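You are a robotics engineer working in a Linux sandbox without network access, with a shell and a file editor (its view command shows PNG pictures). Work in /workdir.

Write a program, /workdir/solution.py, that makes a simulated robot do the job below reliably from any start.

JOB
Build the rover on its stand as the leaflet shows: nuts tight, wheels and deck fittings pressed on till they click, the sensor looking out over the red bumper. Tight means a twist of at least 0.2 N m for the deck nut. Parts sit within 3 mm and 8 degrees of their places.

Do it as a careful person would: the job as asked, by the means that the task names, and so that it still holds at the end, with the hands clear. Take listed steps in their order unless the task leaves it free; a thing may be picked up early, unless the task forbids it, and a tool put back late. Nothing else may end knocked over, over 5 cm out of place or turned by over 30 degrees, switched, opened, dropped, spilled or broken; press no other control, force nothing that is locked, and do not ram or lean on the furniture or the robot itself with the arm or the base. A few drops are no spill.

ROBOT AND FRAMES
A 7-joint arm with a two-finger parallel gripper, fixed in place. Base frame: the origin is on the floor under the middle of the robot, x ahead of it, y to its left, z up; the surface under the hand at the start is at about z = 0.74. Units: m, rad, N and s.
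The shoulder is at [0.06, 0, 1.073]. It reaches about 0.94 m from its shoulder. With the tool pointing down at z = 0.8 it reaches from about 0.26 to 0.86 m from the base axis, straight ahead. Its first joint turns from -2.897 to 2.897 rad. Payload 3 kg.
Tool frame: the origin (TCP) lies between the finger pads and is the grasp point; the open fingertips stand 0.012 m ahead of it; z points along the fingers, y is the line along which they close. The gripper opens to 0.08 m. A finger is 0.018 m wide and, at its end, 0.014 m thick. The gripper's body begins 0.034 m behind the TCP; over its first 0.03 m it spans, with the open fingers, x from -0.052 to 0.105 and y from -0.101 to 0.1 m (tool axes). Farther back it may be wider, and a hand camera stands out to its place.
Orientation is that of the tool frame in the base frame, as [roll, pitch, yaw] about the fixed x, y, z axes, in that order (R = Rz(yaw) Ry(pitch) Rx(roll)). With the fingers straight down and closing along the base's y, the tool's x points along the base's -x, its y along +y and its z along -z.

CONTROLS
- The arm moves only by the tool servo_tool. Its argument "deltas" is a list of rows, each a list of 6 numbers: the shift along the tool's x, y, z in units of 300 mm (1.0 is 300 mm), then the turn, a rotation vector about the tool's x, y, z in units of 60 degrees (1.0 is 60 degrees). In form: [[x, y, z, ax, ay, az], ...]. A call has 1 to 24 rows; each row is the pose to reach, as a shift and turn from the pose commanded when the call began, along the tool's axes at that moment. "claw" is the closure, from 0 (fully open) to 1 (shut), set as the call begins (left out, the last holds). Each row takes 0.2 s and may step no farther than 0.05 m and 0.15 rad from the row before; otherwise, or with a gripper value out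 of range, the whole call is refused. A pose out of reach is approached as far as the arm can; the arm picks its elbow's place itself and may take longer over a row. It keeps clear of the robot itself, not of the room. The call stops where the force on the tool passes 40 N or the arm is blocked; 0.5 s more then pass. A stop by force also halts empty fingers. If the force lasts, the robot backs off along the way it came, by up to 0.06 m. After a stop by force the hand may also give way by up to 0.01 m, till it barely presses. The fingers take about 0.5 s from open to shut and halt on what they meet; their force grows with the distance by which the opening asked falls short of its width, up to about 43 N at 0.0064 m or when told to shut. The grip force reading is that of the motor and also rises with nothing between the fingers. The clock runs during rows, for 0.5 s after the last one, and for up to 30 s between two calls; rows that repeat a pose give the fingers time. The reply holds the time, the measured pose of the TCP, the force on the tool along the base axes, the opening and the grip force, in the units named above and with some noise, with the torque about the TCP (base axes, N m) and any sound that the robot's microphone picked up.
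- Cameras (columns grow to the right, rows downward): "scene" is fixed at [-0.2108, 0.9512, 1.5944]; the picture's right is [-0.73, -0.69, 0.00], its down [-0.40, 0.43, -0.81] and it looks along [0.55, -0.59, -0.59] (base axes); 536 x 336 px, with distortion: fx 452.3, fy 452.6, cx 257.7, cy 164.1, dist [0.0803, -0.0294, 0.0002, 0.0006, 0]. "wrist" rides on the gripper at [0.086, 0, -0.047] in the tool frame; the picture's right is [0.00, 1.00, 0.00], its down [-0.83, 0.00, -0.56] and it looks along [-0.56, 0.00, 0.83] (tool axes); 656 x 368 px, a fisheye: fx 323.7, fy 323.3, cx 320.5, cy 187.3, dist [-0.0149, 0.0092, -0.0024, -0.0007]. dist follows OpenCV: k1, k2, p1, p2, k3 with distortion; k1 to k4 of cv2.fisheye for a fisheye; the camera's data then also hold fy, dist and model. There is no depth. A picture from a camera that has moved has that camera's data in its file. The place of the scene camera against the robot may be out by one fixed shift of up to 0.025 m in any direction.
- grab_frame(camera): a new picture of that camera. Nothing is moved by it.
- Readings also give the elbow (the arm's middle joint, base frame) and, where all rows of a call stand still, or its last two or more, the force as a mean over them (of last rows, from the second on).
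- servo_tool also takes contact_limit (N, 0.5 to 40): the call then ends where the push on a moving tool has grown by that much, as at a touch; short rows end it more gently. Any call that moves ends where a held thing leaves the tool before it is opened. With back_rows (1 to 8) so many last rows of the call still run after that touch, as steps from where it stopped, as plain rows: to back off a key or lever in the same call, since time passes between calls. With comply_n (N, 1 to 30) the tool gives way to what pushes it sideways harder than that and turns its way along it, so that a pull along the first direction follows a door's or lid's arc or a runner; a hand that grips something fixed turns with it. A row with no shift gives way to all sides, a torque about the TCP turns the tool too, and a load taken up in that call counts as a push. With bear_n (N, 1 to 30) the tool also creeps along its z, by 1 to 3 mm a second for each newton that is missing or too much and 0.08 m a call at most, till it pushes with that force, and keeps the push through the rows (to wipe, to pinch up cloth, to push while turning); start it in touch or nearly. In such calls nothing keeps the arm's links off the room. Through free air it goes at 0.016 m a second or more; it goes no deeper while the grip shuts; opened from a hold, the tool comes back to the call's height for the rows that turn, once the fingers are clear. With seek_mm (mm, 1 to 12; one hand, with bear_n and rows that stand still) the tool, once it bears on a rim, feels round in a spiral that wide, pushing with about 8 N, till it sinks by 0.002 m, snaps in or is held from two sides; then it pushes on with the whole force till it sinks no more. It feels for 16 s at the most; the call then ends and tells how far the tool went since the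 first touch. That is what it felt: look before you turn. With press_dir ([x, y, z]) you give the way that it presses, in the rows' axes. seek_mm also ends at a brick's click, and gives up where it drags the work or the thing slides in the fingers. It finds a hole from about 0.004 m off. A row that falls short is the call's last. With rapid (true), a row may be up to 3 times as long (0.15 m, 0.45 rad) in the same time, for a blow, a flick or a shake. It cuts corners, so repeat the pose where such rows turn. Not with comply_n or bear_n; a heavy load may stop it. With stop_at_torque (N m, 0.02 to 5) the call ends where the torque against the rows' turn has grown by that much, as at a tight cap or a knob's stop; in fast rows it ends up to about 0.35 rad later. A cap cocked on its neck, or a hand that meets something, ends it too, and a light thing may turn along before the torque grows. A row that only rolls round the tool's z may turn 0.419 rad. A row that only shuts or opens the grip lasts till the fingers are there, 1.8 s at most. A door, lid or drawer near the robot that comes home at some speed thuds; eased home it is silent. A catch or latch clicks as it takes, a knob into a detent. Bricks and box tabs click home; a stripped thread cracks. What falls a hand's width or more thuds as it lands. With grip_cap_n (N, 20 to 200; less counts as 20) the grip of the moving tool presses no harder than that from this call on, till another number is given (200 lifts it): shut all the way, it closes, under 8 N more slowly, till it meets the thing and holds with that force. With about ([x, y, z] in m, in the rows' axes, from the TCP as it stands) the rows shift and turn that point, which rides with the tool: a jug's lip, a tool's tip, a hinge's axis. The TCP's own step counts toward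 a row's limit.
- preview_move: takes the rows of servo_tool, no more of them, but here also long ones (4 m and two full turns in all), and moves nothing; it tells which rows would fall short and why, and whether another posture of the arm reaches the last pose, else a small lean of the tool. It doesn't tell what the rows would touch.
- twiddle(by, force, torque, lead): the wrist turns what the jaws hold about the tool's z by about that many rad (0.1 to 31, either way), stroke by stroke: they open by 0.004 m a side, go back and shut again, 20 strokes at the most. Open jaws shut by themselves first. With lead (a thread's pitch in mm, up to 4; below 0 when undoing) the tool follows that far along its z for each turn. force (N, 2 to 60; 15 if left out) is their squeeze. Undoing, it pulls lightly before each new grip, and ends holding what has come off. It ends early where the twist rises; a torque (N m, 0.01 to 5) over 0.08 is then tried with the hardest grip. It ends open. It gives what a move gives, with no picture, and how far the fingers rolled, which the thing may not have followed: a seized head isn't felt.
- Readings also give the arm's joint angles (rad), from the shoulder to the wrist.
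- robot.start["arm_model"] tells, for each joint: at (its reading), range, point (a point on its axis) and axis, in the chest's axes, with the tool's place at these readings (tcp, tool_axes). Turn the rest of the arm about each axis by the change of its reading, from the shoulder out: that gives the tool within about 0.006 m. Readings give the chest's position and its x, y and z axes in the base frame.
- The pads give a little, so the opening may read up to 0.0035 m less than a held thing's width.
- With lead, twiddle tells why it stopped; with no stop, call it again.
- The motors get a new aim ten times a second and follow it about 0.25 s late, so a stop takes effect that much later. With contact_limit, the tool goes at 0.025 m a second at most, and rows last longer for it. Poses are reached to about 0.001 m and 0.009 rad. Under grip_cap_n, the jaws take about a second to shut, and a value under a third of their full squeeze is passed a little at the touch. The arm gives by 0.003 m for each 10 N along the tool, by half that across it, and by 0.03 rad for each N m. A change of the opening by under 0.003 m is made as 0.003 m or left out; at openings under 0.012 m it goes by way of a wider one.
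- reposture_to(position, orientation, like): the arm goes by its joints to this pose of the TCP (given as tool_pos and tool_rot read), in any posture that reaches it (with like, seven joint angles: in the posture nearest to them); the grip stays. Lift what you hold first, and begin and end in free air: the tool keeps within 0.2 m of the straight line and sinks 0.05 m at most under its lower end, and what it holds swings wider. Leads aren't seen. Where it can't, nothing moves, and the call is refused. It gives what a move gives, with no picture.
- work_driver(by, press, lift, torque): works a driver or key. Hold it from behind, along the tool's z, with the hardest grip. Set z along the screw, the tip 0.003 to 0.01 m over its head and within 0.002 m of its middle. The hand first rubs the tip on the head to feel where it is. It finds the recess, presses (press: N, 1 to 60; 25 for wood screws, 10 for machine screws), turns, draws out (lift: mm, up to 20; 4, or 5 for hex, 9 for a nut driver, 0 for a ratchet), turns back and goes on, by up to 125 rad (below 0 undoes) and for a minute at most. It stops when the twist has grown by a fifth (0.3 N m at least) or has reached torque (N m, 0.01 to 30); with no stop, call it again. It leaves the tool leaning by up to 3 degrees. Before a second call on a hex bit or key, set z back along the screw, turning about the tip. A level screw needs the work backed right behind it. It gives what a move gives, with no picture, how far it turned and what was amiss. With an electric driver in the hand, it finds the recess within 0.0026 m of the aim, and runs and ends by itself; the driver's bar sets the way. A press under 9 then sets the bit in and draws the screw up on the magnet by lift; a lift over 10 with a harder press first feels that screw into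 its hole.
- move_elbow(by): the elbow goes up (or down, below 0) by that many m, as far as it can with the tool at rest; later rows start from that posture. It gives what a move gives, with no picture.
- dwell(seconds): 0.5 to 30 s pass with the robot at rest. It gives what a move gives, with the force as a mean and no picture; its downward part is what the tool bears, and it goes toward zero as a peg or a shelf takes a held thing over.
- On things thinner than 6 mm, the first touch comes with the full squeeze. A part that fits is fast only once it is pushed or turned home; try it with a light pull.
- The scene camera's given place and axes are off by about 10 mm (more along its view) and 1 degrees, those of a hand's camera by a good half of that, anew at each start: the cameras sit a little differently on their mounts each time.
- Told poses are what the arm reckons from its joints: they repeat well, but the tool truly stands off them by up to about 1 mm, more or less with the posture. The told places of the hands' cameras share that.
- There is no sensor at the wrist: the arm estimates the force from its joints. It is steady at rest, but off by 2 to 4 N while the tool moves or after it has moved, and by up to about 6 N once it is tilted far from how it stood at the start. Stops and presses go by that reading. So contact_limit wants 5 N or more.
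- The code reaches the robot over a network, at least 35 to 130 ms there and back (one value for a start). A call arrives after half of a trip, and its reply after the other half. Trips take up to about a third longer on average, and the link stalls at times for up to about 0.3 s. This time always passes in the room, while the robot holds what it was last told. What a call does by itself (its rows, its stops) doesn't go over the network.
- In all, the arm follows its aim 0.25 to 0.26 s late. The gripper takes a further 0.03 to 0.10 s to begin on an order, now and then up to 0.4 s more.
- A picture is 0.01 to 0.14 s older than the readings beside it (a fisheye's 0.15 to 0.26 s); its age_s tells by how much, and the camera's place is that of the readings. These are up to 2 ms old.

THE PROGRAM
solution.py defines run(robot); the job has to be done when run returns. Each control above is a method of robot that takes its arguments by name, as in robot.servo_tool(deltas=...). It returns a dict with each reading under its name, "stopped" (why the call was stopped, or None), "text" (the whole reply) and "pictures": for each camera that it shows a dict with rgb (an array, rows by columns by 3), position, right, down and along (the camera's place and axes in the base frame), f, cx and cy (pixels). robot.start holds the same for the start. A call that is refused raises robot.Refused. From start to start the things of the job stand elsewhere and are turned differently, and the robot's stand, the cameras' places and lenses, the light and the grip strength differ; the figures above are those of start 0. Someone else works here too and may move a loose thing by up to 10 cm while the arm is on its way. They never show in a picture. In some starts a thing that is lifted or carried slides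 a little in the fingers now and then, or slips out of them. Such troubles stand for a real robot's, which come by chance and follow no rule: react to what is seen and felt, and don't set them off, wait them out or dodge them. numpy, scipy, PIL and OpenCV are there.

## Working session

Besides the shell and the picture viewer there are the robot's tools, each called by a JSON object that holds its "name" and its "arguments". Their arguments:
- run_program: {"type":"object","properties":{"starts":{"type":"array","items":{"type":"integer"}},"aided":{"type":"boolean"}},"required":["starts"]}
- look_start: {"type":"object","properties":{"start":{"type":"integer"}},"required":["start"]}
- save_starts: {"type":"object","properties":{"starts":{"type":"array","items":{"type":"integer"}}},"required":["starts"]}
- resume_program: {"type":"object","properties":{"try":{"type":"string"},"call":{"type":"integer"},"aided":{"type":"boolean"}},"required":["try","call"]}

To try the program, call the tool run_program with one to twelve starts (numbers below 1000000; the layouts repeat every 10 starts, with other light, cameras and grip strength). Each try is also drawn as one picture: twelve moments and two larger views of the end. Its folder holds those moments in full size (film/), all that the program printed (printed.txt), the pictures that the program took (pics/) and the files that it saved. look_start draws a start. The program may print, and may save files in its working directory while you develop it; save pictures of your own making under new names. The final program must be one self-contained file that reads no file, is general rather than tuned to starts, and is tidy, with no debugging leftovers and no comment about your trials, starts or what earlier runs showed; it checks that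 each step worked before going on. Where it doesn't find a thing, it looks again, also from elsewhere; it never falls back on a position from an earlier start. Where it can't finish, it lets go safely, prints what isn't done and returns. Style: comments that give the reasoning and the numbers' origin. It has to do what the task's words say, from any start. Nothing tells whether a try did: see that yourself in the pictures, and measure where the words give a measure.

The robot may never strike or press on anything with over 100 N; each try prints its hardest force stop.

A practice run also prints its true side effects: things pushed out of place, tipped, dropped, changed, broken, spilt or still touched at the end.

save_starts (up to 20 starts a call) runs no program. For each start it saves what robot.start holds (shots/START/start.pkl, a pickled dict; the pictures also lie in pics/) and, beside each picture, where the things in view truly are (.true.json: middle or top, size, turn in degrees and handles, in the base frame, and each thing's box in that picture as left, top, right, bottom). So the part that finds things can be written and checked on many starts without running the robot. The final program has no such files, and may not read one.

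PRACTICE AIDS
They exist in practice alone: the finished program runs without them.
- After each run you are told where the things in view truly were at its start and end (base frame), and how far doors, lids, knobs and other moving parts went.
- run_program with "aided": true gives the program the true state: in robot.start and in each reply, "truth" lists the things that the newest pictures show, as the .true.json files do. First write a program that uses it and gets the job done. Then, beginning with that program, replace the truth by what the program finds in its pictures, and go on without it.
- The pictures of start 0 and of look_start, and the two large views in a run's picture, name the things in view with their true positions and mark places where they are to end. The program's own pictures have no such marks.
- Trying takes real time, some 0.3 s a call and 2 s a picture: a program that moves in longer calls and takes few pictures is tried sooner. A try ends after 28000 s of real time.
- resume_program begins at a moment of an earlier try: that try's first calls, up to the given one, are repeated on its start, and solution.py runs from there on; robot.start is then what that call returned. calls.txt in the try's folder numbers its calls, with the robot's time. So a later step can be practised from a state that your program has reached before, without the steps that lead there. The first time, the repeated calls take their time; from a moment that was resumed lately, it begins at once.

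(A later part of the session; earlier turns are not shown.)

```bash
cd /workdir && cat src/i_job.py
```

```text
# ---------------------------------------------------------------------------
# Handling one part
# ---------------------------------------------------------------------------
# How well the camera places a part between the pads, in the tool's axes.
IN_HAND = np.array([1.2 * MM, 0.8 * MM, 1 * MM, 0.3 * DEG, 2 * DEG, 0.3 * DEG])
TOUCH = 7  # N: just above the noise of the force reading


class Hand:
    def __init__(self, arm, scene):
        self.arm, self.scene = arm, scene
        self.grasp = self.origin = None  # how the part in the fingers was taken, and where it lay

    def take(self, part, grasp, planner):
        """Returns False, with the part untouched, if a close look calls for a new plan."""
        arm, scene, name = self.arm, self.scene, part.kind.name
        before = part.T
        part.failed.append(before @ grasp.hold)  # till it has worked
        arm.travel(before @ grasp.hold @ shift(z=-planner.hover), scene.room(), grasp.opening)
        if not scene.confirm(part, [arm.picture()]):
            raise Trouble(f"the {name} is not where it was")
        tool = part.T @ grasp.hold
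        distance, angle = gap(before @ grasp.hold, tool)
        if distance > 5 * MM or angle > 8 * DEG or planner.entry(tool, grasp.opening) < 0.5 * GAP:
            part.failed.pop()
            return False
        for limit in (TOUCH, TOUCH + 3):  # a single touch may be the reading's noise
            if arm.line(tool, 0.005, contact_limit=limit) or gap(arm.T, tool)[0] < 3 * MM:
                break
        else:
            self.withdraw()
            raise Trouble(f"the fingers met something on their way round the {name}")
        error = inv(tool) @ arm.T
        arm.grip(0)
        note("gripped", name, arm.opening, grasp.width, mm(error), arm.force, "lean", lean(tool) / DEG)  #D
        if not grasp.least - 4 * MM < arm.opening < grasp.width + 2.5 * MM:
            arm.grip(grasp.opening)
            self.withdraw()
            raise Trouble(f"the {name} is not squarely in the fingers")
        # The pads centre the part and square it up; only the arm's error along them stays.
        arm.load, arm.hold = part, grasp.hold @ shift(error[0, 3], 0, error[2, 3]) @ rot_y(rotvec(error)[1])
        self.grasp, self.origin = grasp, arm.T @ inv(arm.hold)
        if not arm.rows([moved(arm.T, step) for step in grasp.exit]) and arm.reading["stopped"] or not self.holding():
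            raise Trouble(f"the {name} did not come along")
        part.failed.pop()
        return True

    def holding(self):
        return self.arm.opening > self.grasp.least - 5 * MM

    def withdraw(self):
        self.arm.line(self.arm.T @ shift(z=-HOVER))

    def release(self, spare):
        """Open by this much more than the part's width, and draw the hand back."""
        self.arm.load = None
        self.arm.grip(self.arm.opening + spare + 2 * MM)  # the opening reads up to 2 mm short
        self.withdraw()

    def check_hold(self, picture):
        """See whether the part has slid down between the pads, and allow for that."""
        arm, part = self.arm, self.arm.load
        others, trials = near(part, self.scene.bodies()), []
        for drop in np.array([0, 3, 5, 7, 9, 11]) * MM:
            seen = Part(part.kind, moved(part.T, -drop * EZ))
            share, _ = fit(seen, [picture], others, IN_HAND, arm.T, (4, 3, 2, 2))
            trials.append((share, (part.middle - seen.middle)[2]))
        share, drop = max(trials)
        note("in hand", part.kind.name, trials[0][0], share, drop / MM, arm.opening, truly(arm.load, arm.T))  #D
        if share > 0.42 and drop > 2.2 * MM:  # a chance match stays under 0.4; the camera is good to 2 mm
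            note("SLID")  #D
            part.T = moved(part.T, -drop * EZ)
            arm.hold = inv(part.T) @ arm.T

    def put(self, T, steps=(0.033 * EZ, 0.012 * EZ)):
        """Set the part down at T, coming in by these steps.  It may hang up to 12 mm lower than it was taken."""
        arm, part = self.arm, self.arm.load
        arm.travel(moved(T @ arm.hold, steps[0]), self.scene.room())
        tool = T @ arm.hold
        if arm.rows([moved(tool, step) for step in steps], contact_limit=TOUCH + 3):
            arm.line(moved(tool, -0.008 * EZ), 0.003, contact_limit=TOUCH)
        note("put", part.kind.name, mm(inv(T) @ part.T))  #D
        if not self.holding():
            raise Trouble(f"the {part.kind.name} has slipped out")
        if gap(arm.T, tool)[0] > 0.012 and T is not self.origin:
            arm.line(moved(arm.T, 0.03 * EZ))
            raise Trouble(f"something is where the {part.kind.name} was to be set down")
        arm.line(moved(arm.T, 0.7 * MM * EZ))  # so that it does not spring when it is let go
        part.T, part.vouched = T, False
        self.release(self.grasp.opening - self.grasp.width if T is self.origin else 2 * RELEASE)

    def put_back(self):
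        self.put(self.origin, self.grasp.exit[::-1])

    def install(self, seat, goal):
        """Fit the part in the hand; goal is its pose on the seat, in the chassis' frame."""
        arm, scene = self.arm, self.scene
        part, chassis, name = arm.load, scene.chassis, arm.load.kind.name
        way = chassis.T[:3, :3] @ seat.way

        def tool(short):
            return moved(chassis.T @ goal @ arm.hold, -way * short)

        def short():
            return (tool(0)[:3, 3] - arm.T[:3, 3]) @ way

        def engaged():
            """Past the rim, no shorter than a slide in the pads explains, and on the axis but for the rover's play."""
            return short() < min(seat.entry - 3 * MM, 12 * MM) and gap(tool(short()), arm.T)[0] < 3.5 * MM

        def home():
            note("   short", short() / MM, mm(inv(tool(short())) @ arm.T))  #D
            if not self.holding():
                raise Trouble(f"the {name} has slipped out")
            return "snap" in arm.heard if seat.clicks else short() < seat.loose + 2 * MM

        def bear(force, **options):
            arm.rows([arm.T] * 3, bear_n=force, press_dir=[float(v) for v in way @ arm.T[:3, :3]], **options)

        arm.travel(tool(seat.entry + 0.025), scene.room())
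        picture = arm.picture()
        self.check_hold(picture)
        scene.refit_rover([picture])
        arm.heard, seat.tries = "", seat.tries + 1
        if arm.line(tool(seat.entry + 0.011)) and self.holding():
            arm.line(tool(-0.006), 0.003, contact_limit=10)
        # On the rim the hand feels for the hole.  Push fits catch 3 mm before home, and take up to 30 N.
        if not home() and not seat.clicks:
            bear(12)
        if not home() and (short() > 3.5 * MM or not seat.clicks):
            bear(25 if seat.clicks else 12, seek_mm=4 if seat.tries == 1 else 6)
        for force in (18, 28, 38) * seat.clicks:
            if not home() and engaged():
                arm.line(tool(-0.016), 0.002, contact_limit=force)
        done = home()
        self.ease(way)
        # A push fit that has gone part of the way on is not pulled off again: the rover would come with it.
        if not done and not engaged():
            arm.line(moved(arm.T, -way * (seat.entry + 0.025 - short())))
            raise Trouble(f"the {name} did not find its seat")
        self.finish(seat, part, chassis.T @ goal, None if done else short())

    def ease(self, way):
        """Take the push off.  The arm gives 0.3 mm for each N."""
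        if -self.arm.force @ way > 6:
            self.arm.line(moved(self.arm.T, way * (self.arm.force @ way) * 0.35 * MM))

    def rescue(self, seat, part, home, tool, width):
        """Finish a part that lies on its own seat.  At home, `tool` would hold it across this width."""
        arm = self.arm
        arm.travel(tool @ shift(z=-HOVER), self.scene.room(), width + 2 * RELEASE)
        if seat.loose:
            arm.line(moved(tool, (part.T[2, 3] - home[2, 3]) * EZ), 0.005, contact_limit=TOUCH + 3)
            arm.grip(0)
        self.finish(seat, part, home, (home - part.T)[:3, 3] @ self.scene.chassis.T[:3, :3] @ seat.way)

    def finish(self, seat, part, home, short):
        """Screw or press home a part that is this short of it (None: it clicked), leave it, and check that it sits."""
        arm, scene = self.arm, self.scene
        part.fitted, seat.part = True, part
        try:
            if seat.loose:
                self.screw(home[:3, 3])
            if arm.load or seat.loose:
                self.release(RELEASE)
            part.T = home
            if not (short is None or self.press(seat, short) if seat.clicks else scene.seated(part)):
                raise Trouble(f"the {part.kind.name} does not sit on its seat")
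        except Trouble:
            seat.part = arm.load = None
            scene.parts.remove(part)
            raise
        if part.kind.name in ("nut", "wheel"):  # these turn or shove the rover in its stand
            scene.refit_rover(scene.views(scene.chassis.middle, CLOSE, (0,)))

    def press(self, seat, short):
        """Push a part home with the tips of the shut fingers.  Returns whether it clicked or was home already."""
        arm, part = self.arm, seat.part
        way = self.scene.chassis.T[:3, :3] @ seat.way
        if not self.scene.seated(part, -way * max(short, 0)):
            return False
        back = part.T[:3, 3] + way * (part.points - part.T[:3, 3]).dot(way).min()
        # On a wheel's cap it is the edge of the fingertips that bears, so the hand leans out by 11 degrees.
        tool = frame(0.2 * way - EZ, way * np.sign(arm.T[:3, 0] @ way) if abs(way[2]) < 0.5 else arm.T[:3, 0], back)
        tool = tool @ shift(-9 * MM * round(tool[:3, 0] @ way), 0, -12 * MM)
        start = moved(tool, -way * (seat.entry + 0.01))
        arm.travel(start, self.scene.room(), 0)
        arm.heard = ""
        for force in (20, 38):
            if "snap" not in arm.heard:
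                arm.line(moved(tool, 0.016 * way), 0.002, contact_limit=force)
        self.ease(way)
        short = (tool[:3, 3] - arm.T[:3, 3]) @ way
        note("pressed", short / MM, arm.heard)  #D
        arm.line(start)
        return "snap" in arm.heard or -3 * MM < short < 1 * MM

    def screw(self, axis):
        """Run the nut down its thread (1 mm pitch, about 40 rad) and tighten it to well over 0.2 N m."""
        arm = self.arm
        arm.load = None
        arm.grip(arm.opening + 9 * MM)
        arm.line(frame(-EZ, arm.T[:3, 0], np.r_[axis[:2], arm.T[2, 3]]))
        for call in range(6):  # the wrist gets about 17 rad done in a call
            risen = "stopped" in arm.call("twiddle", by=31, force=20, torque=0.45, lead=1)["text"]
            if (risen or call >= 2) and self.tight():
                return
        print("The twist of a nut could not be felt to rise; it was turned till the pads slipped.")

    def tight(self):
        """Whether the nut, tried slowly with the hardest grip, stands up to 0.22 N m within 0.15 rad."""
        arm = self.arm
        arm.rows([arm.T @ rot_z(-0.14 * k) for k in range(1, 6)])
        arm.rows([arm.T @ rot_z(0.1 * k) for k in range(1, 3)])  # takes up the joint's own friction
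        arm.grip(0)
        arm.rows([arm.T @ rot_z(0.015 * k) for k in range(1, 11)], stop_at_torque=0.22)
        tight = "torque grew" in arm.reading["text"]
        arm.grip(arm.opening + 9 * MM)
        return tight
```

```bash
cd /workdir && cat src/j_job.py; cat dev/pp.py dev/troub.py; cat runs/022_start31222/printed.txt | uniq -c; cat runs/022_start31888/printed.txt | uniq -c
```

```text
# ---------------------------------------------------------------------------
# The job
# ---------------------------------------------------------------------------
class Stuck(Exception):
    """Trying again would not help."""


class Job:
    def __init__(self, robot):
        self.arm = Arm(robot)
        self.scene = Scene(self.arm)
        self.hand = Hand(self.arm, self.scene)
        self.steps = seats()
        self.spot = None  # where to look after a trouble, if not where the hand is
        self.baffled = 0  # how often in a row no plan was found

    def free_seats(self, kind=None):
        return [seat for step in self.steps for seat in step if kind in (None, seat.kind) and not seat.part]

    def planner(self, part, bodies=None, targets=None):
        scene = self.scene
        bodies = scene.bodies(part) if bodies is None else bodies
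        targets = targets or self.free_seats(part.kind)
        spots = free_spots(part, bodies + [scene.leaflet], scene.chassis.T, scene.table)
        return Planner(self.arm, part, bodies, scene.leaflet, scene.chassis.T, targets, spots, self.baffled > 0)

    def rescue(self, part):
        """Finish a part that has come down on a seat of its own."""
        chassis = self.scene.chassis.T
        for seat in self.free_seats(part.kind):
            offset = seat.T[:3, 3] - apply(inv(chassis), part.T[:3, 3])
            short = offset @ seat.way
            home = min((chassis @ seat.T @ S for S in part.kind.alike), key=lambda T: gap(T, part.T)[1])
            if np.linalg.norm(offset - short * seat.way) < 2.5 * MM and gap(home, part.T)[1] < 12 * DEG and \
                    -3 * MM < short < (seat.entry - MM if seat.clicks else seat.loose + 2.5 * MM):
                planner = self.planner(part, targets=[seat])
                for grasp in filter(planner.seating, grasps(part.kind, home, (0,))):
                    note("RESCUE", part.kind.name, short / MM)  #D
                    self.hand.rescue(seat, part, home, planner.seating(grasp)[1], grasp.width)
                    return True
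        return False

    def fit_directly(self, part):
        planner = self.planner(part)
        plan = planner.direct(part.T)
        if plan:
            grasp, seat, tool = plan
            goal = inv(self.scene.chassis.T) @ tool @ inv(grasp.hold)
            note("FIT", part.kind.name, part.middle, "cost", grasp.cost)  #D
            if self.hand.take(part, grasp, planner):
                self.hand.install(seat, goal)
        return bool(plan)

    def move(self, part):
        """Set the part down where, or the way up that, it is nearer to being fitted."""
        planner = self.planner(part)
        plan = planner.staged(part.T)
        if plan:
            grasp, place = plan
            note("MOVE", part.kind.name, part.middle, "cost", grasp.cost, "to", place[:3, 3], place[2, :3])  #D
            if self.hand.take(part, grasp, planner):
                self.hand.put(place)
        return bool(plan)

    def make_room(self, part):
        """Move a loose neighbour that keeps the hand from the part."""
        scene = self.scene
        effort = self.planner(part).effort(part.T)
        for other in sorted(near(part, scene.loose(), 0.11), key=lambda p: np.linalg.norm(p.middle - part.middle)):
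            if self.planner(part, scene.bodies(part, other)).effort(part.T) < effort - 0.3 and self.move(other):
                return True
        return False

    def threatened(self, part):
        """Whether the rover, as it grows, will come to be in the way of this part."""
        scene = self.scene
        if np.linalg.norm(part.middle - scene.chassis.middle) > 0.25 or part.cleared is part.T:
            return False
        number = next(i for i, step in enumerate(self.steps) if step[0].kind is part.kind)
        now = [b for b in scene.bodies() if b not in scene.loose()]
        coming = [Body(seat.kind.shape, scene.chassis.T @ seat.T)
                  for step in self.steps[:number + 1] for seat in step if not seat.part]
        if self.planner(part, now + coming).effort(part.T) > self.planner(part, now).effort(part.T) + 3:
            return True
        part.cleared = part.T
        return False

    def advance(self, kind):
        """Fit one part of this kind, or bring one nearer to being fitted."""
        scene = self.scene
        if not scene.loose(kind):
            scene.review(scene.chassis.middle)
        own = scene.loose(kind)
        if not own:
            raise Stuck(f"a {kind.name} is nowhere to be seen")
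        if any(map(self.rescue, own)):
            return
        first = [p for p in scene.loose() if self.threatened(p)]
        for action, parts in ((self.fit_directly, [p for p in first if p in own]),
                              (self.move, first), (self.make_room, first),
                              (self.fit_directly, own), (self.move, own), (self.make_room, own)):
            if any(map(action, parts)):
                self.baffled = 0
                return
        self.spot, self.baffled = own[0].middle, self.baffled + 1
        note("BAFFLED", [(np.round(apply(inv(scene.chassis.T), p.middle) / MM), p.T[2, :3]) for p in own])  #D
        raise (Trouble if self.baffled < 4 else Stuck)(f"there is no way to take a {kind.name}")

    def empty_hand(self):
        """Put back what the hand still holds.  Returns the place that it was at."""
        arm, hand = self.arm, self.hand
        spot = apply(arm.T, [0, 0, 0 if arm.load else HOVER])
        if arm.load:
            arm.grip(0)
            if hand.holding():
                hand.put_back()
            else:
                self.scene.parts.remove(arm.load)
                hand.release(RELEASE)  # the fingers may have shut on a stud
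        return spot

    def do(self, step):
        """Carry out one step of the leaflet.  After a trouble, look the place over and go on from what is there."""
        troubled, self.baffled = False, 0
        for _ in range(16 + 6 * len(step)):
            if all(seat.part for seat in step):
                return
            try:
                if troubled:
                    spot = self.empty_hand()
                    self.scene.review(spot if self.spot is None else self.spot)
                troubled, self.spot = False, None
                self.advance(step[0].kind)
            except (Trouble, np.linalg.LinAlgError) as trouble:
                print(f"Trying again, because {trouble}.")
                note("TROUBLE", trouble)  #D
                troubled = True
                DEV["troubles"] += 1  #D
                assert DEV["troubles"] < 45  #D
            checkpoint(self, step[0].kind.name)  #D
        if not all(seat.part for seat in step):
            raise Stuck(f"a {step[0].kind.name} could not be fitted")

    def stand_clear(self):
        arm, scene = self.arm, self.scene
        try:
            self.empty_hand()
        except Trouble:  # then set it down right here
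            arm.line(moved(arm.T, (TABLE_Z - arm.T[2, 3]) * EZ), 0.005, contact_limit=TOUCH)
            self.hand.release(2 * RELEASE)
        if not (scene.chassis and scene.look(scene.chassis.middle, 0.3)):
            arm.line(moved(arm.T, HOVER * EZ))


def run(robot):
    job = Job(robot)
    try:
        job.scene.survey()
        checkpoint(job, "survey")  #D
        for step in job.steps:
            job.do(step)
    except (Trouble, Stuck, np.linalg.LinAlgError) as reason:
        print(f"Giving up, because {reason}.")
    left = [seat.kind.name for seat in job.free_seats()]
    print("Not fitted: " + ", ".join(left) + "." if left else "The rover is built.")
    job.stand_clear()
import sys,glob,cv2,numpy as np
rows=[]
for a in sys.argv[2:]:
    s,c=a.split(':'); d=f'runs/{sys.argv[1]}_start{s}'
    F=sorted(glob.glob(d+'/pics/*wrist.png'),key=lambda f:int(f.split('/')[-1].split('_')[0]))
    G=[0]+[int(l.split()[0]) for l in open(d+'/calls.txt') if 'grab_frame' in l]
    i=G.index(int(c)); ims=[cv2.imread(F[k])[:, 100:556] for k in (i-1,i,i+1,i+2)]
    for im,k in zip(ims,(i-1,i,i+1,i+2)): cv2.putText(im,f'{s} call {G[k]}',(5,20),0,0.7,(0,0,255),2)
    rows.append(np.hstack(ims))
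cv2.imwrite('v/a.png',np.vstack(rows))
import sys,glob,json,cv2,numpy as np,os
rows=[]
for d in sys.argv[1:]:
    d='runs/'+d
    F=sorted(glob.glob(d+'/pics/*wrist.png')); J=[json.load(open(f[:-4]+'.json')) for f in F]
    calls=[l.split() for l in open(d+'/calls.txt')]; G=[0]+[int(c[0]) for c in calls if c[-1]=='grab_frame']
    z=np.array([j['position'][2] for j in J])
    print(d,len(F),len(G)); i=12
    while i<len(F)-2:
        if (z[i:i+3]>0.93).all() and G[i+2]-G[i]<9 and G[i]-G[i-1]<25 and not (z[i-1]>0.93 and G[i]-G[i-1]<4):
            print('  review at pic',i,'call',G[i],'prev call',G[i-1], [ (c[1]) for c in calls[G[i-1]-1:G[i]]])
            ims=[cv2.imread(F[k])[:, 100:556] for k in (i-1,i,i+1)]
            cv2.putText(ims[0],f'{d[-4:]} call {G[i-1]}',(5,20),0,0.7,(0,0,255),2)
            rows.append(np.hstack(ims)); i+=3
        else: i+=1
for k in range(0,len(rows),4): cv2.imwrite(f'v/t{k//4}.png',np.vstack(rows[k:k+4]))
print(len(rows))
      1 Trying again, because the motor did not find its seat.
      1 Trying again, because the part slipped out.
      1 Trying again, because the motor did not find its seat.
      1 Trying again, because the part slipped out.
     31 Trying again, because the motor is not where it was.
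      1 Giving up, because a motor could not be fitted.
      1 Not fitted: motor, spacer, spacer, deck, nut, nut, wheel, wheel, wheel, wheel, control unit, beacon, beacon, sensor.
      1 Trying again, because the motor is not where it was.
      1 Trying again, because the motor did not find its seat.
      1 Trying again, because the part slipped out.
      1 Trying again, because there is no way to take a motor.
      1 Trying again, because the motor is not where it was.
      3 Trying again, because the spacer is not where it was.
      1 Trying again, because the part slipped out.
     23 Trying again, because the spacer is not where it was.
      1 Giving up, because a spacer could not be fitted.
      1 Not fitted: spacer, deck, nut, nut, wheel, wheel, wheel, wheel, control unit, beacon, beacon, sensor.
```

```bash
cd /workdir && cat src/a_geom.py src/c_shapes.py src/d_picture.py
```

```text
"""Builds the rover on its stand in the leaflet's order: power pack, motors, spacers, deck, nuts, wheels,
control unit, beacons, sensor.

Every thing is modelled by a few solids, whose edges are fitted to the wrist camera's pictures.  A survey finds
the chassis, the leaflet and the parts.  Each part is then looked at again from close by, taken, if need be turned
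over by way of the table, and put on its seat.  A click, the depth reached, a picture or the twist tells whether
it is home.  After any trouble the place is looked over, and the work goes on from what is there.
"""
import functools
import heapq
import itertools
import time

import cv2
import numpy as np
from scipy.spatial.transform import Rotation

# ---------------------------------------------------------------------------
# Poses are 4 x 4 matrices.  Lengths are metres, except in the shape tables.
# ---------------------------------------------------------------------------
MM = 0.001
DEG = np.pi / 180
EX, EY, EZ = np.eye(3)


def unit(v):
    v = np.asarray(v, float)
    return v / np.maximum(np.linalg.norm(v, axis=-1, keepdims=True), 1e-12)


def pose(p=(0, 0, 0), R=None):
    T = np.eye(4)
    T[:3, 3] = p
    if R is not None:
        T[:3, :3] = R
    return T


def shift(x=0.0, y=0.0, z=0.0):
    return pose((x, y, z))


def turn(vector):
    return pose(R=cv2.Rodrigues(np.asarray(vector, float))[0])


def rot_x(a):
    return turn(a * EX)


def rot_y(a):
    return turn(a * EY)


def rot_z(a):
    return turn(a * EZ)


def inv(T):
    return pose(-T[:3, :3].T @ T[:3, 3], T[:3, :3].T)


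def apply(T, points):
    return np.asarray(points, float) @ T[:3, :3].T + T[:3, 3]


def moved(T, offset):
    """T displaced along the base axes."""
    return pose(T[:3, 3] + offset, T[:3, :3])


def rotvec(T):
    return Rotation.from_matrix(T[:3, :3]).as_rotvec()


def gap(A, B):
    """Distance and angle between two poses."""
    D = inv(A) @ B
    return np.linalg.norm(D[:3, 3]), np.linalg.norm(rotvec(D))


def blend(A, B, t):
    D = inv(A) @ B
    return A @ pose(t * D[:3, 3]) @ turn(t * rotvec(D))


def heading(v):
    return np.arctan2(v[1], v[0])


def level(a):
    return np.array([np.cos(a), np.sin(a), 0.0])


def wrap(a):
    return (a + np.pi) % (2 * np.pi) - np.pi


def frame(z, x, p=(0, 0, 0)):
    """The pose with this z axis whose x axis is as near to x as it can be."""
    z = unit(z)
    x = unit(x - z * (z @ x))
    return pose(p, np.stack([x, np.cross(z, x), z], 1))


# ---------------------------------------------------------------------------
# The things of the job, in mm, as measured in close pictures.  The chassis'
# frame lies on its plate, with x toward the red bumper.
# ---------------------------------------------------------------------------
def pocket(x, y, a, b):
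    """Walls 3 mm thick and 6 mm high round a floor of 2a by 2b."""
    return [box("blue", (x - a - 3.1, x + a + 3.1), (y + s * b, y + s * (b + 3.1)), (0, 6.1)) for s in (-1, 1)] + \
           [box("blue", (x + s * a, x + s * (a + 3.1)), (y - b, y + b), (0, 6.1)) for s in (-1, 1)]


CORNERS = list(itertools.product((1, -1), (1, -1)))
CHASSIS = Shape(
    box("blue", 83.9, 52.8, (-4, 0)),
    box("red", (77, 84), 45, (0, 14.2), 1),
    *pocket(0, 0, 29.35, 17.35),
    *[wall for sx, sy in CORNERS for wall in pocket(39 * sx, 40 * sy, 31.35, 9.85)],
    *[rod("blue", 2.7, EZ, (0, 22), (52 * s, 0, 0)) for s in (1, -1)],
    *[rod("steel", 3.1, EZ, (22, 39.6), (52 * s, 0, 0), 2) for s in (1, -1)],
    box("wood", 92, 45, (-9, -4)),
    box("wood", 18, 60, (-9, -4)),
    *[box("wood", (85 * s, 92 * s), 30, (-4, 1.8)) for s in (1, -1)],
    *[box("wood", 18, (54 * s, 60 * s), (-4, 1.8)) for s in (1, -1)])
STAND = Shape(box("wood", 70, 30, (-54, -9)))
DECK = Shape(
    box("orange", (-84, 108), 50, (0, 4)),
    box("black", 12.1, 15.1, (4, 20), 1),
    *[rod("hole", 3.5, EZ, (-0.02, 4.02), (52 * s, 0, 0)) for s in (1, -1)],
    *[rod("orange", 3.1, EZ, (4, 11.5), (95, 38 * s, 0)) for s in (1, -1)],
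    box("orange", (91.5, 98.5), 5, (4, 12.5)))
PACK = Shape(box("black", 28.9, 16.9, 9.5, 1.5), box("label", 20, 13, (9.4, 9.52)))
MOTOR = Shape(
    box("yellow", (-31, 7.5), 9.4, 11, 1),
    box("steel", (7.5, 26.5), 8.5, 11, 3),
    box("black", (26.5, 30.7), 7.6, 9.3, 1),
    rod("white", 3.9, EY, (9.4, 15.4), (-19.5, 0, 0)),
    rod("white", 2.8, EY, (15.4, 25.4), (-19.5, 0, 0), 0.5))
SPACER = Shape(rod("white", 7.4, EZ, (-11, 11)), rod("hole", 3.2, EZ, (-11.02, 11.02)))
NUT = Shape(rod("brass", 12.75, EZ, (-7, 7)), rod("hole", 3, EZ, (-7.02, 7.02)))
WHEEL = Shape(
    rod("black", 27.9, EZ, (-10, 10), bevel=3),
    rod("white", 20.5, EZ, (-10.02, 10.02)),
    rod("hole", 2.8, EZ, (-10.04, 0)),
    rod("red", 4.4, EZ, (0, 10.5)))
# One wheel's half of a cradle: the board and two chocks.
CRADLE = Shape(box("wood", 50, 20, (0, 5)), *[box("wood", (17 * s, 23 * s), 20, (5, 10)) for s in (1, -1)])
CONTROL = Shape(box("green", 21.8, 27.8, 11, 1.5), box("label", 18, 24, (10.9, 11.02)))
BEACON = Shape(rod("black", 8, EZ, (0, 9.2)), rod("red", 7.9, EZ, (9.2, 16)), ball("red", 7.88, (0, 0, 16)))
SENSOR = Shape(
    box("white", 10, 11, (0, 25.7), 0.5),
    box("white", (-8.6, 2.6), 23, (25.7, 46), 1.5),
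    *[rod("steel", 7.3, EX, (2.6, 12.6), (0, 12.6 * s, 36)) for s in (1, -1)],
    *[rod("black", 6.6, EX, (2.6, 12.62), (0, 12.6 * s, 36)) for s in (1, -1)])
LEAFLET_WIDTH = 0.43
LEAFLET = Shape(box("paper", (-310, 0), 220, (-3, 0)))

# The hand in the tool frame: its tapering bar, the box opposite the camera, the camera, the wrist.
PALM = Shape(
    box("hand", 20, 101, (-60, -34)),
    box("hand", 26, 102, (-85, -55)),
    box("hand", 32, 102, (-145, -80)),
    box("hand", (-52, -20), 20, (-82, -45)),
    box("hand", (20, 105), 22, (-90, -58)),
    box("hand", (72, 97), 22, (-60, -52)),
    box("hand", (72, 88), 22, (-52, -45)),
    box("hand", 48, 48, (-230, -110)))
# One finger, with its pad at y = 0.
FINGER = Shape(
    box("hand", 9, (0, 14.2), (-7, 12)),
    box("hand", 9.5, (2, 18), (-13, -7)),
    box("hand", 10, (5, 22.5), (-19, -13)),
    box("hand", 10.5, (9, 26), (-36, -19)))


def fingers(tool, opening):
    return [Body(FINGER, tool @ rot_z(a) @ shift(y=opening / 2)) for a in (0, np.pi)]


def resting(shape, T):
    """The shape turned as by T, lying on the table with its middle over the origin."""
    return moved(T, np.r_[-apply(T, shape.middle)[:2], TABLE_Z - apply(T, shape.points)[:, 2].min()])


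class Kind:
    """What the parts of one kind have in common.

    key    the colour by which to spot one.
    ups    its own axes that may point up when it lies on the table; the first `usual` of
           them are how it is laid out, the others how it may lie after a fall.
    grips  (point in mm, closing axis, width in mm), the best first.
    fold   in how many turns about its z it looks alike; 0 for a round part.
    rise   how many mm above the grip's point to hold it, so that the fingertips clear its seat."""

    def __init__(self, name, count, shape, key, ups, usual, grips, fold, rise=0):
        self.name, self.count, self.shape, self.key = name, count, shape, COLOUR[key]
        self.fold, self.rise = fold, rise * MM
        # The turns that leave it as it was; a nut and a spacer go on either way up.
        self.alike = np.array([rot_z(a * DEG) @ rot_x(b) for a in range(0, 360, 360 // (fold or 24))
                               for b in ((0, np.pi) if name in ("nut", "spacer") else (0,))])
        self.flips = [np.eye(4)]  # the turns after which it looks much the same from afar
        self.grips = [(np.array(point) * MM, axis, width * MM) for point, axis, width in grips]
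        self.rests = [resting(shape, inv(frame(up, EX if abs(up[0]) < 0.5 else EZ))) for up in ups]
        self.laid, self.fallen = self.rests[:usual], self.rests[usual:]


# Laid face down, the sensor rests on its eyes and its foot, 4 degrees off level.
FACE_DOWN = np.array([-np.cos(4 * DEG), 0, np.sin(4 * DEG)])
KINDS = {k.name: k for k in (
    Kind("deck", 1, DECK, "orange", [EZ], 1, [((0, 0, 19), EY, 30), ((0, 0, 19), EX, 24)], 1),
    Kind("wheel", 4, WHEEL, "black", [EZ, EY, -EZ], 0, [((0, 0, 0), EY, 56), ((0, 0, 0), EZ, 20)], 0, 5),
    Kind("control unit", 1, CONTROL, "green", [EZ, -EZ, EX, EY], 1,
         [((0, 0, 0), EX, 44), ((0, 0, 0), EY, 56), ((0, 0, 0), EZ, 22)], 2, 4),
    Kind("power pack", 1, PACK, "black", [EZ, -EZ, EY, EX], 1,
         [((0, 0, 0), EY, 34), ((0, 0, 0), EX, 58), ((0, 0, 0), EZ, 19)], 2, 11),
    Kind("motor", 4, MOTOR, "yellow", [EZ, -EZ, EY, EX], 2,
         [((-2.5, 0, 0), EY, 19), ((-2.5, 0, 0), EZ, 22), ((0, 0, 0), EX, 62)], 1, 11),
    Kind("nut", 2, NUT, "yellow", [EZ, EY], 1, [((0, 0, 0), EY, 25.5), ((0, 0, 0), EZ, 14)], 0, 7.5),
    Kind("beacon", 2, BEACON, "red", [EY, EZ], 1, [((0, 0, 11), EY, 16), ((0, 0, 12), EZ, 24)], 0, 4),
    Kind("sensor", 1, SENSOR, "white", [FACE_DOWN, EZ, EX, -EZ], 1,
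         [((-2, 0, 36), EY, 46), ((0, 0, 12), EY, 22)], 1, 4),
    Kind("spacer", 2, SPACER, "white", [EZ, EY], 1, [((0, 0, 0), EY, 14.8), ((0, 0, 0), EZ, 22)], 0, 6))}
KINDS["wheel"].laid = [moved(KINDS["wheel"].rests[1], 5 * MM * EZ)]  # it stands on the board of its cradle
KINDS["wheel"].flips.append(rot_x(np.pi))
KINDS["motor"].flips += [rot_x(a * DEG) for a in (90, 180, 270)]
ROVER = Kind("chassis", 1, CHASSIS, "blue", [EZ], 1, [], 1)
ROVER.rests[0][2, 3] += 45 * MM  # the stand's pedestal


class Part(Body):
    def __init__(self, kind, T):
        super().__init__(kind.shape, T)
        self.kind, self.fitted = kind, False
        self.weight = self.share = 0.0  # how much of its edges was in view, and what share of that was met
        self.score = 0.0  # how well it matched in all
        self.vouched = False  # whether it was seen from several sides after a trouble
        self.cleared = None  # the pose in which it was found to stay within reach as the rover grows
        self.failed = []  # the tool's poses in which taking it went wrong


# ---------------------------------------------------------------------------
# Pictures, and fitting the shapes' edges to them
# ---------------------------------------------------------------------------
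# Rows: brightness (played down, since shadows change it), red-green, yellow-blue.
OPPONENT = np.array([[0.33, 0.33, 0.33], [0.7, -0.7, 0.0], [0.4, 0.4, -0.8]], np.float32)

PALE = RGB.min(1) > 0.9  # the whites and greys


class Picture:
    def __init__(self, data, mount=np.eye(4), hand=()):
        self.focal = np.array([data["f"], data["fy"]])
        self.centre = np.array([data["cx"], data["cy"]])
        self.dist, self.fisheye = np.array(data["dist"], float), data["model"] == "fisheye"
        self.told = frame(data["along"], data["right"], data["position"])
        self.T, self.hand = self.told @ mount, list(hand)
        rgb = data["rgb"].astype(np.float32)
        self.size = np.array(rgb.shape[1::-1])
        # The grey table fills most of any picture: its colour gives the cast and the exposure.
        sample = rgb[::4, ::4].reshape(-1, 3)
        grey = (np.ptp(sample, axis=1) < 0.3 * sample.max(1)) & (sample.max(1) > 45)
        self.rgb = rgb / np.median(sample[grey] if grey.any() else sample + 1, 0).astype(np.float32)
        self.channels = self.rgb @ OPPONENT.T

    def labels(self):
        return paints(self)

    @property
    def eye(self):
        return self.T[:3, 3]

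    def project(self, points):
        p = (points - self.eye) @ self.T[:3, :3]
        r, k = np.maximum(np.hypot(p[..., 0], p[..., 1]), 1e-9), self.dist
        if self.fisheye:
            a = np.minimum(np.arctan2(r, p[..., 2]), 1.4)
            a = a * np.polyval([k[3], k[2], k[1], k[0], 1], a * a)
        else:
            a = np.minimum(r / np.maximum(p[..., 2], 1e-6), 1.3)
            a = a * np.polyval([k[4], k[1], k[0], 1], a * a)
        return self.centre + self.focal * p[..., :2] * (a / r)[..., None]

    def rays(self, pixels):
        n = ((np.asarray(pixels, float) - self.centre) / self.focal).reshape(-1, 1, 2)
        undo = cv2.fisheye.undistortPoints if self.fisheye else cv2.undistortPoints
        n = undo(n, np.eye(3), self.dist).reshape(-1, 2)
        return unit(np.c_[n, np.ones(len(n))] @ self.T[:3, :3].T)

    def on_plane(self, pixels, z):
        d = self.rays(pixels)
        return self.eye + d * ((z - self.eye[2]) / np.minimum(d[:, 2:], -0.05))

    def inside(self, pixels, border=4):
        # The fisheye's image circle ends 1.08 rad off its axis.
        lit = np.linalg.norm((pixels - self.centre) / self.focal, axis=-1) < 1.03
        return lit & (pixels >= border).all(-1) & (pixels < self.size - 1 - border).all(-1)


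def sample(image, pixels):
    flat = pixels.reshape(-1, 2).astype(np.float32)
    grid = np.resize(flat, (len(flat) // 512 + 1, 512, 2))
    values = cv2.remap(image, grid, None, cv2.INTER_LINEAR, borderMode=cv2.BORDER_REPLICATE)
    return values.reshape(-1, *image.shape[2:])[:len(flat)].reshape(pixels.shape[:-1] + image.shape[2:])


class Edges:
    """The edges of one body that a picture should show, with the change of colour across each."""

    def __init__(self, picture, body, others):
        self.picture, self.body = picture, body
        sharp, true, along, solid = body.shape.outline(apply(inv(body.T), picture.eye))
        points, along = apply(body.T, sharp), along @ body.T[:3, :3].T
        pixels = picture.project(points)
        tangent = picture.project(points + MM * along) - pixels
        length = np.linalg.norm(tangent, axis=1)
        span = np.linalg.norm(points - picture.eye, axis=1)
        keep = picture.inside(pixels) & (length * span > 0.3 * MM * picture.focal[0])
        self.points = true[keep]
        self.normal = unit(tangent[keep]) @ [[0, 1], [-1, 0]]
        if not keep.any():
            return
        # Rays close by and a blur's width off, on both sides, tell what meets at the edge.
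        probes = pixels[keep] + np.array([-2.6, -0.4, 0.4, 2.6])[:, None, None] * self.normal
        hits = cast([body] + list(others) + picture.hand, picture.eye, picture.rays(probes))
        depth, colour, normal, owner = (h.reshape(4, keep.sum(), *h.shape[1:]) for h in hits)
        own = ((owner[1:3, :, 0] == 0) & (owner[1:3, :, 1] == solid[keep])).any(0)
        seen = own & (depth[1:3].min(0) > span[keep] - 2 * MM) & (colour != COLOUR["hand"]).all(0)
        # Upright faces get less light, and so does what lies behind an edge.
        shade = 0.72 + 0.28 * normal[..., 2]
        shade *= np.where(depth > span[keep] + 3.5 * MM, np.where(colour == 0, 0.92, 0.72), 1)
        expected = RGB[colour] * shade[..., None] @ OPPONENT.T
        change = expected[2] - expected[1]
        size = np.linalg.norm(change, axis=1)
        crowd = np.linalg.norm(expected[[0, 3]] - expected[[1, 2]], axis=2).sum(0)
        weight = np.minimum(size / 0.4, 1) / (1 + (3 * crowd / (size + 1e-6)) ** 2)
        weight *= np.minimum(length[keep] * body.shape.step / MM / 3, 1)  # points 3 px apart count fully
        seen &= (size > 0.08) & (weight > 0.03)
        self.points, self.normal, self.change, self.weight = \
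            self.points[seen], self.normal[seen], unit(change[seen]), weight[seen]
        # Close to the hand, in its shadow, white may as well look darker than grey.
        self.either = (PALE[colour[1:3]].all(0) & (span[keep] < 0.2))[seen]

    def pixels(self):
        return self.picture.project(apply(self.body.T, self.points))

    def search(self, reach):
        """Find each edge within reach (px) of where it is expected."""
        steps = np.arange(-2 * int(reach + 2.5), 2 * int(reach + 2.5) + 1) / 2
        start = self.pixels()
        line = start[:, None] + steps[:, None] * self.normal[:, None]
        side = (self.normal @ [[0, 1], [-1, 0]])[:, None]
        profile = sum(sample(self.picture.channels, line + k * side) for k in (-1, 0, 1)) / 3
        value = np.einsum("nsc,nc->ns", profile, self.change)
        slope = (value[:, 3:-1] - value[:, 1:-3] + value[:, 4:] - value[:, :-4]) / 3
        slope[self.either] = np.abs(slope[self.either])
        left, peak, right, at = slope[:, :-2], slope[:, 1:-1], slope[:, 2:], steps[3:-3]
        merit = np.where((peak >= left) & (peak > right), peak, 0) * np.exp(-(at / reach) ** 2)
        i, j = np.arange(len(merit)), merit.argmax(1)
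        left, peak, right = left[i, j], peak[i, j], right[i, j]
        offset = at[j] + np.clip(0.25 * (right - left) / np.maximum(2 * peak - left - right, 1e-6), -0.5, 0.5)
        self.found = start + offset[:, None] * self.normal
        # The grain makes slopes of about 0.01 a pixel.
        self.strength = np.clip((peak - 0.012) / 0.04, 0, 1) * (merit[i, j] > 0)

    def misfit(self):
        return ((self.found - self.pixels()) * self.normal).sum(1)

    def jacobian(self, T):
        """Pixels along the normal for a twist of the body, given in the frame T."""
        points = apply(self.body.T, self.points)
        shifted = self.picture.project(points + 1e-5 * T[:3, :3].T[:, None]) - self.picture.project(points)
        slope = (shifted * self.normal).sum(2).T / 1e-5
        return np.hstack([slope, np.cross(apply(inv(T), points), slope)])


def twist(x):
    return pose(x[:3]) @ turn(x[3:])


def agreement(edges):
    """The share of the expected edges that the pictures show in place, and their total weight."""
    total = sum(e.weight.sum() for e in edges)
    met = sum((e.weight * e.strength * np.exp(-(e.misfit() / 1.3) ** 2)).sum() for e in edges)
    return met / max(total, 1e-6), total


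def fit(body, pictures, others, slack, axes=None, reaches=(6, 4, 3, 2, 2)):
    """Move the body so that its edges meet those of the pictures.

    slack holds how far it may be expected to shift along and turn about the three
    axes (default: the base's), about its middle.  Returns the agreement and its weight."""
    home = body.T
    F = pose(body.middle, None if axes is None else axes[:3, :3])
    x = np.zeros(6)
    for k, reach in enumerate(reaches):
        if k in (0, len(reaches) - 3):
            edges = [e for e in (Edges(p, body, others) for p in pictures) if len(e.points)]
        for e in edges:
            e.search(reach)
        for _ in range(3):
            H = np.diag(1 / np.maximum(slack, 1e-7) ** 2)
            g = -H @ x
            for e in edges:
                r, J = e.misfit(), e.jacobian(moved(F, F[:3, :3] @ x[:3]))
                w = e.weight * e.strength / (1 + (r / (0.3 * reach)) ** 2) ** 2
                H, g = H + J.T @ (w[:, None] * J), g + J.T @ (w * r)
            x = x + np.linalg.solve(H, g)
            body.T = F @ twist(x) @ inv(F) @ home
    return agreement(edges)


def calibrate(chassis, pictures, others, mount):
    """Fit the chassis, which stands level at a known height, and the camera's mount together.

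    The told place of the camera is off by about 6 mm and 0.6 degrees, always alike.  Each
    picture is also off by a little of its own, since the arm's readings are not exact.
    Returns the mount and the agreement of the edges."""
    slack = np.r_[[8 * MM] * 3, [1 * DEG] * 3,
                  1, 1, 0.15 * MM, 1e-5, 1e-5, 1,
                  np.tile([0.15 * MM] * 3 + [0.03 * DEG] * 3, len(pictures))]
    x = np.r_[mount[:3, 3], rotvec(mount), np.zeros(len(slack) - 6)]
    home = shift(*chassis.T[:2, 3], ROVER.rests[0][2, 3]) @ rot_z(heading(chassis.T[:, 0]))
    for reach in (14, 10, 7, 5, 3, 2, 2):
        edges = [(j, e) for j, p in enumerate(pictures) if len((e := Edges(p, chassis, others)).points)]
        for _, e in edges:
            e.search(reach)
        for _ in range(3):
            H = np.diag(1 / slack ** 2)
            g = -H @ x
            for j, e in edges:
                r, camera = e.misfit(), -e.jacobian(e.picture.T)
                J = np.hstack([camera, e.jacobian(pose(chassis.T[:3, 3])), camera])
                k = np.r_[0:12, 12 + 6 * j:18 + 6 * j]
                w = e.weight * e.strength / (1 + (r / (0.3 * reach)) ** 2) ** 2
                H[np.ix_(k, k)] += J.T @ (w[:, None] * J)
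                g[k] += J.T @ (w * r)
            x = x + np.linalg.solve(H, g)
            chassis.T = moved(home @ turn(x[9:12]), x[6:9])
            for picture, d in zip(pictures, x[12:].reshape(-1, 6)):
                picture.T = picture.told @ twist(x[:6]) @ twist(d)
    return twist(x[:6]), agreement([e for _, e in edges])[0]
```

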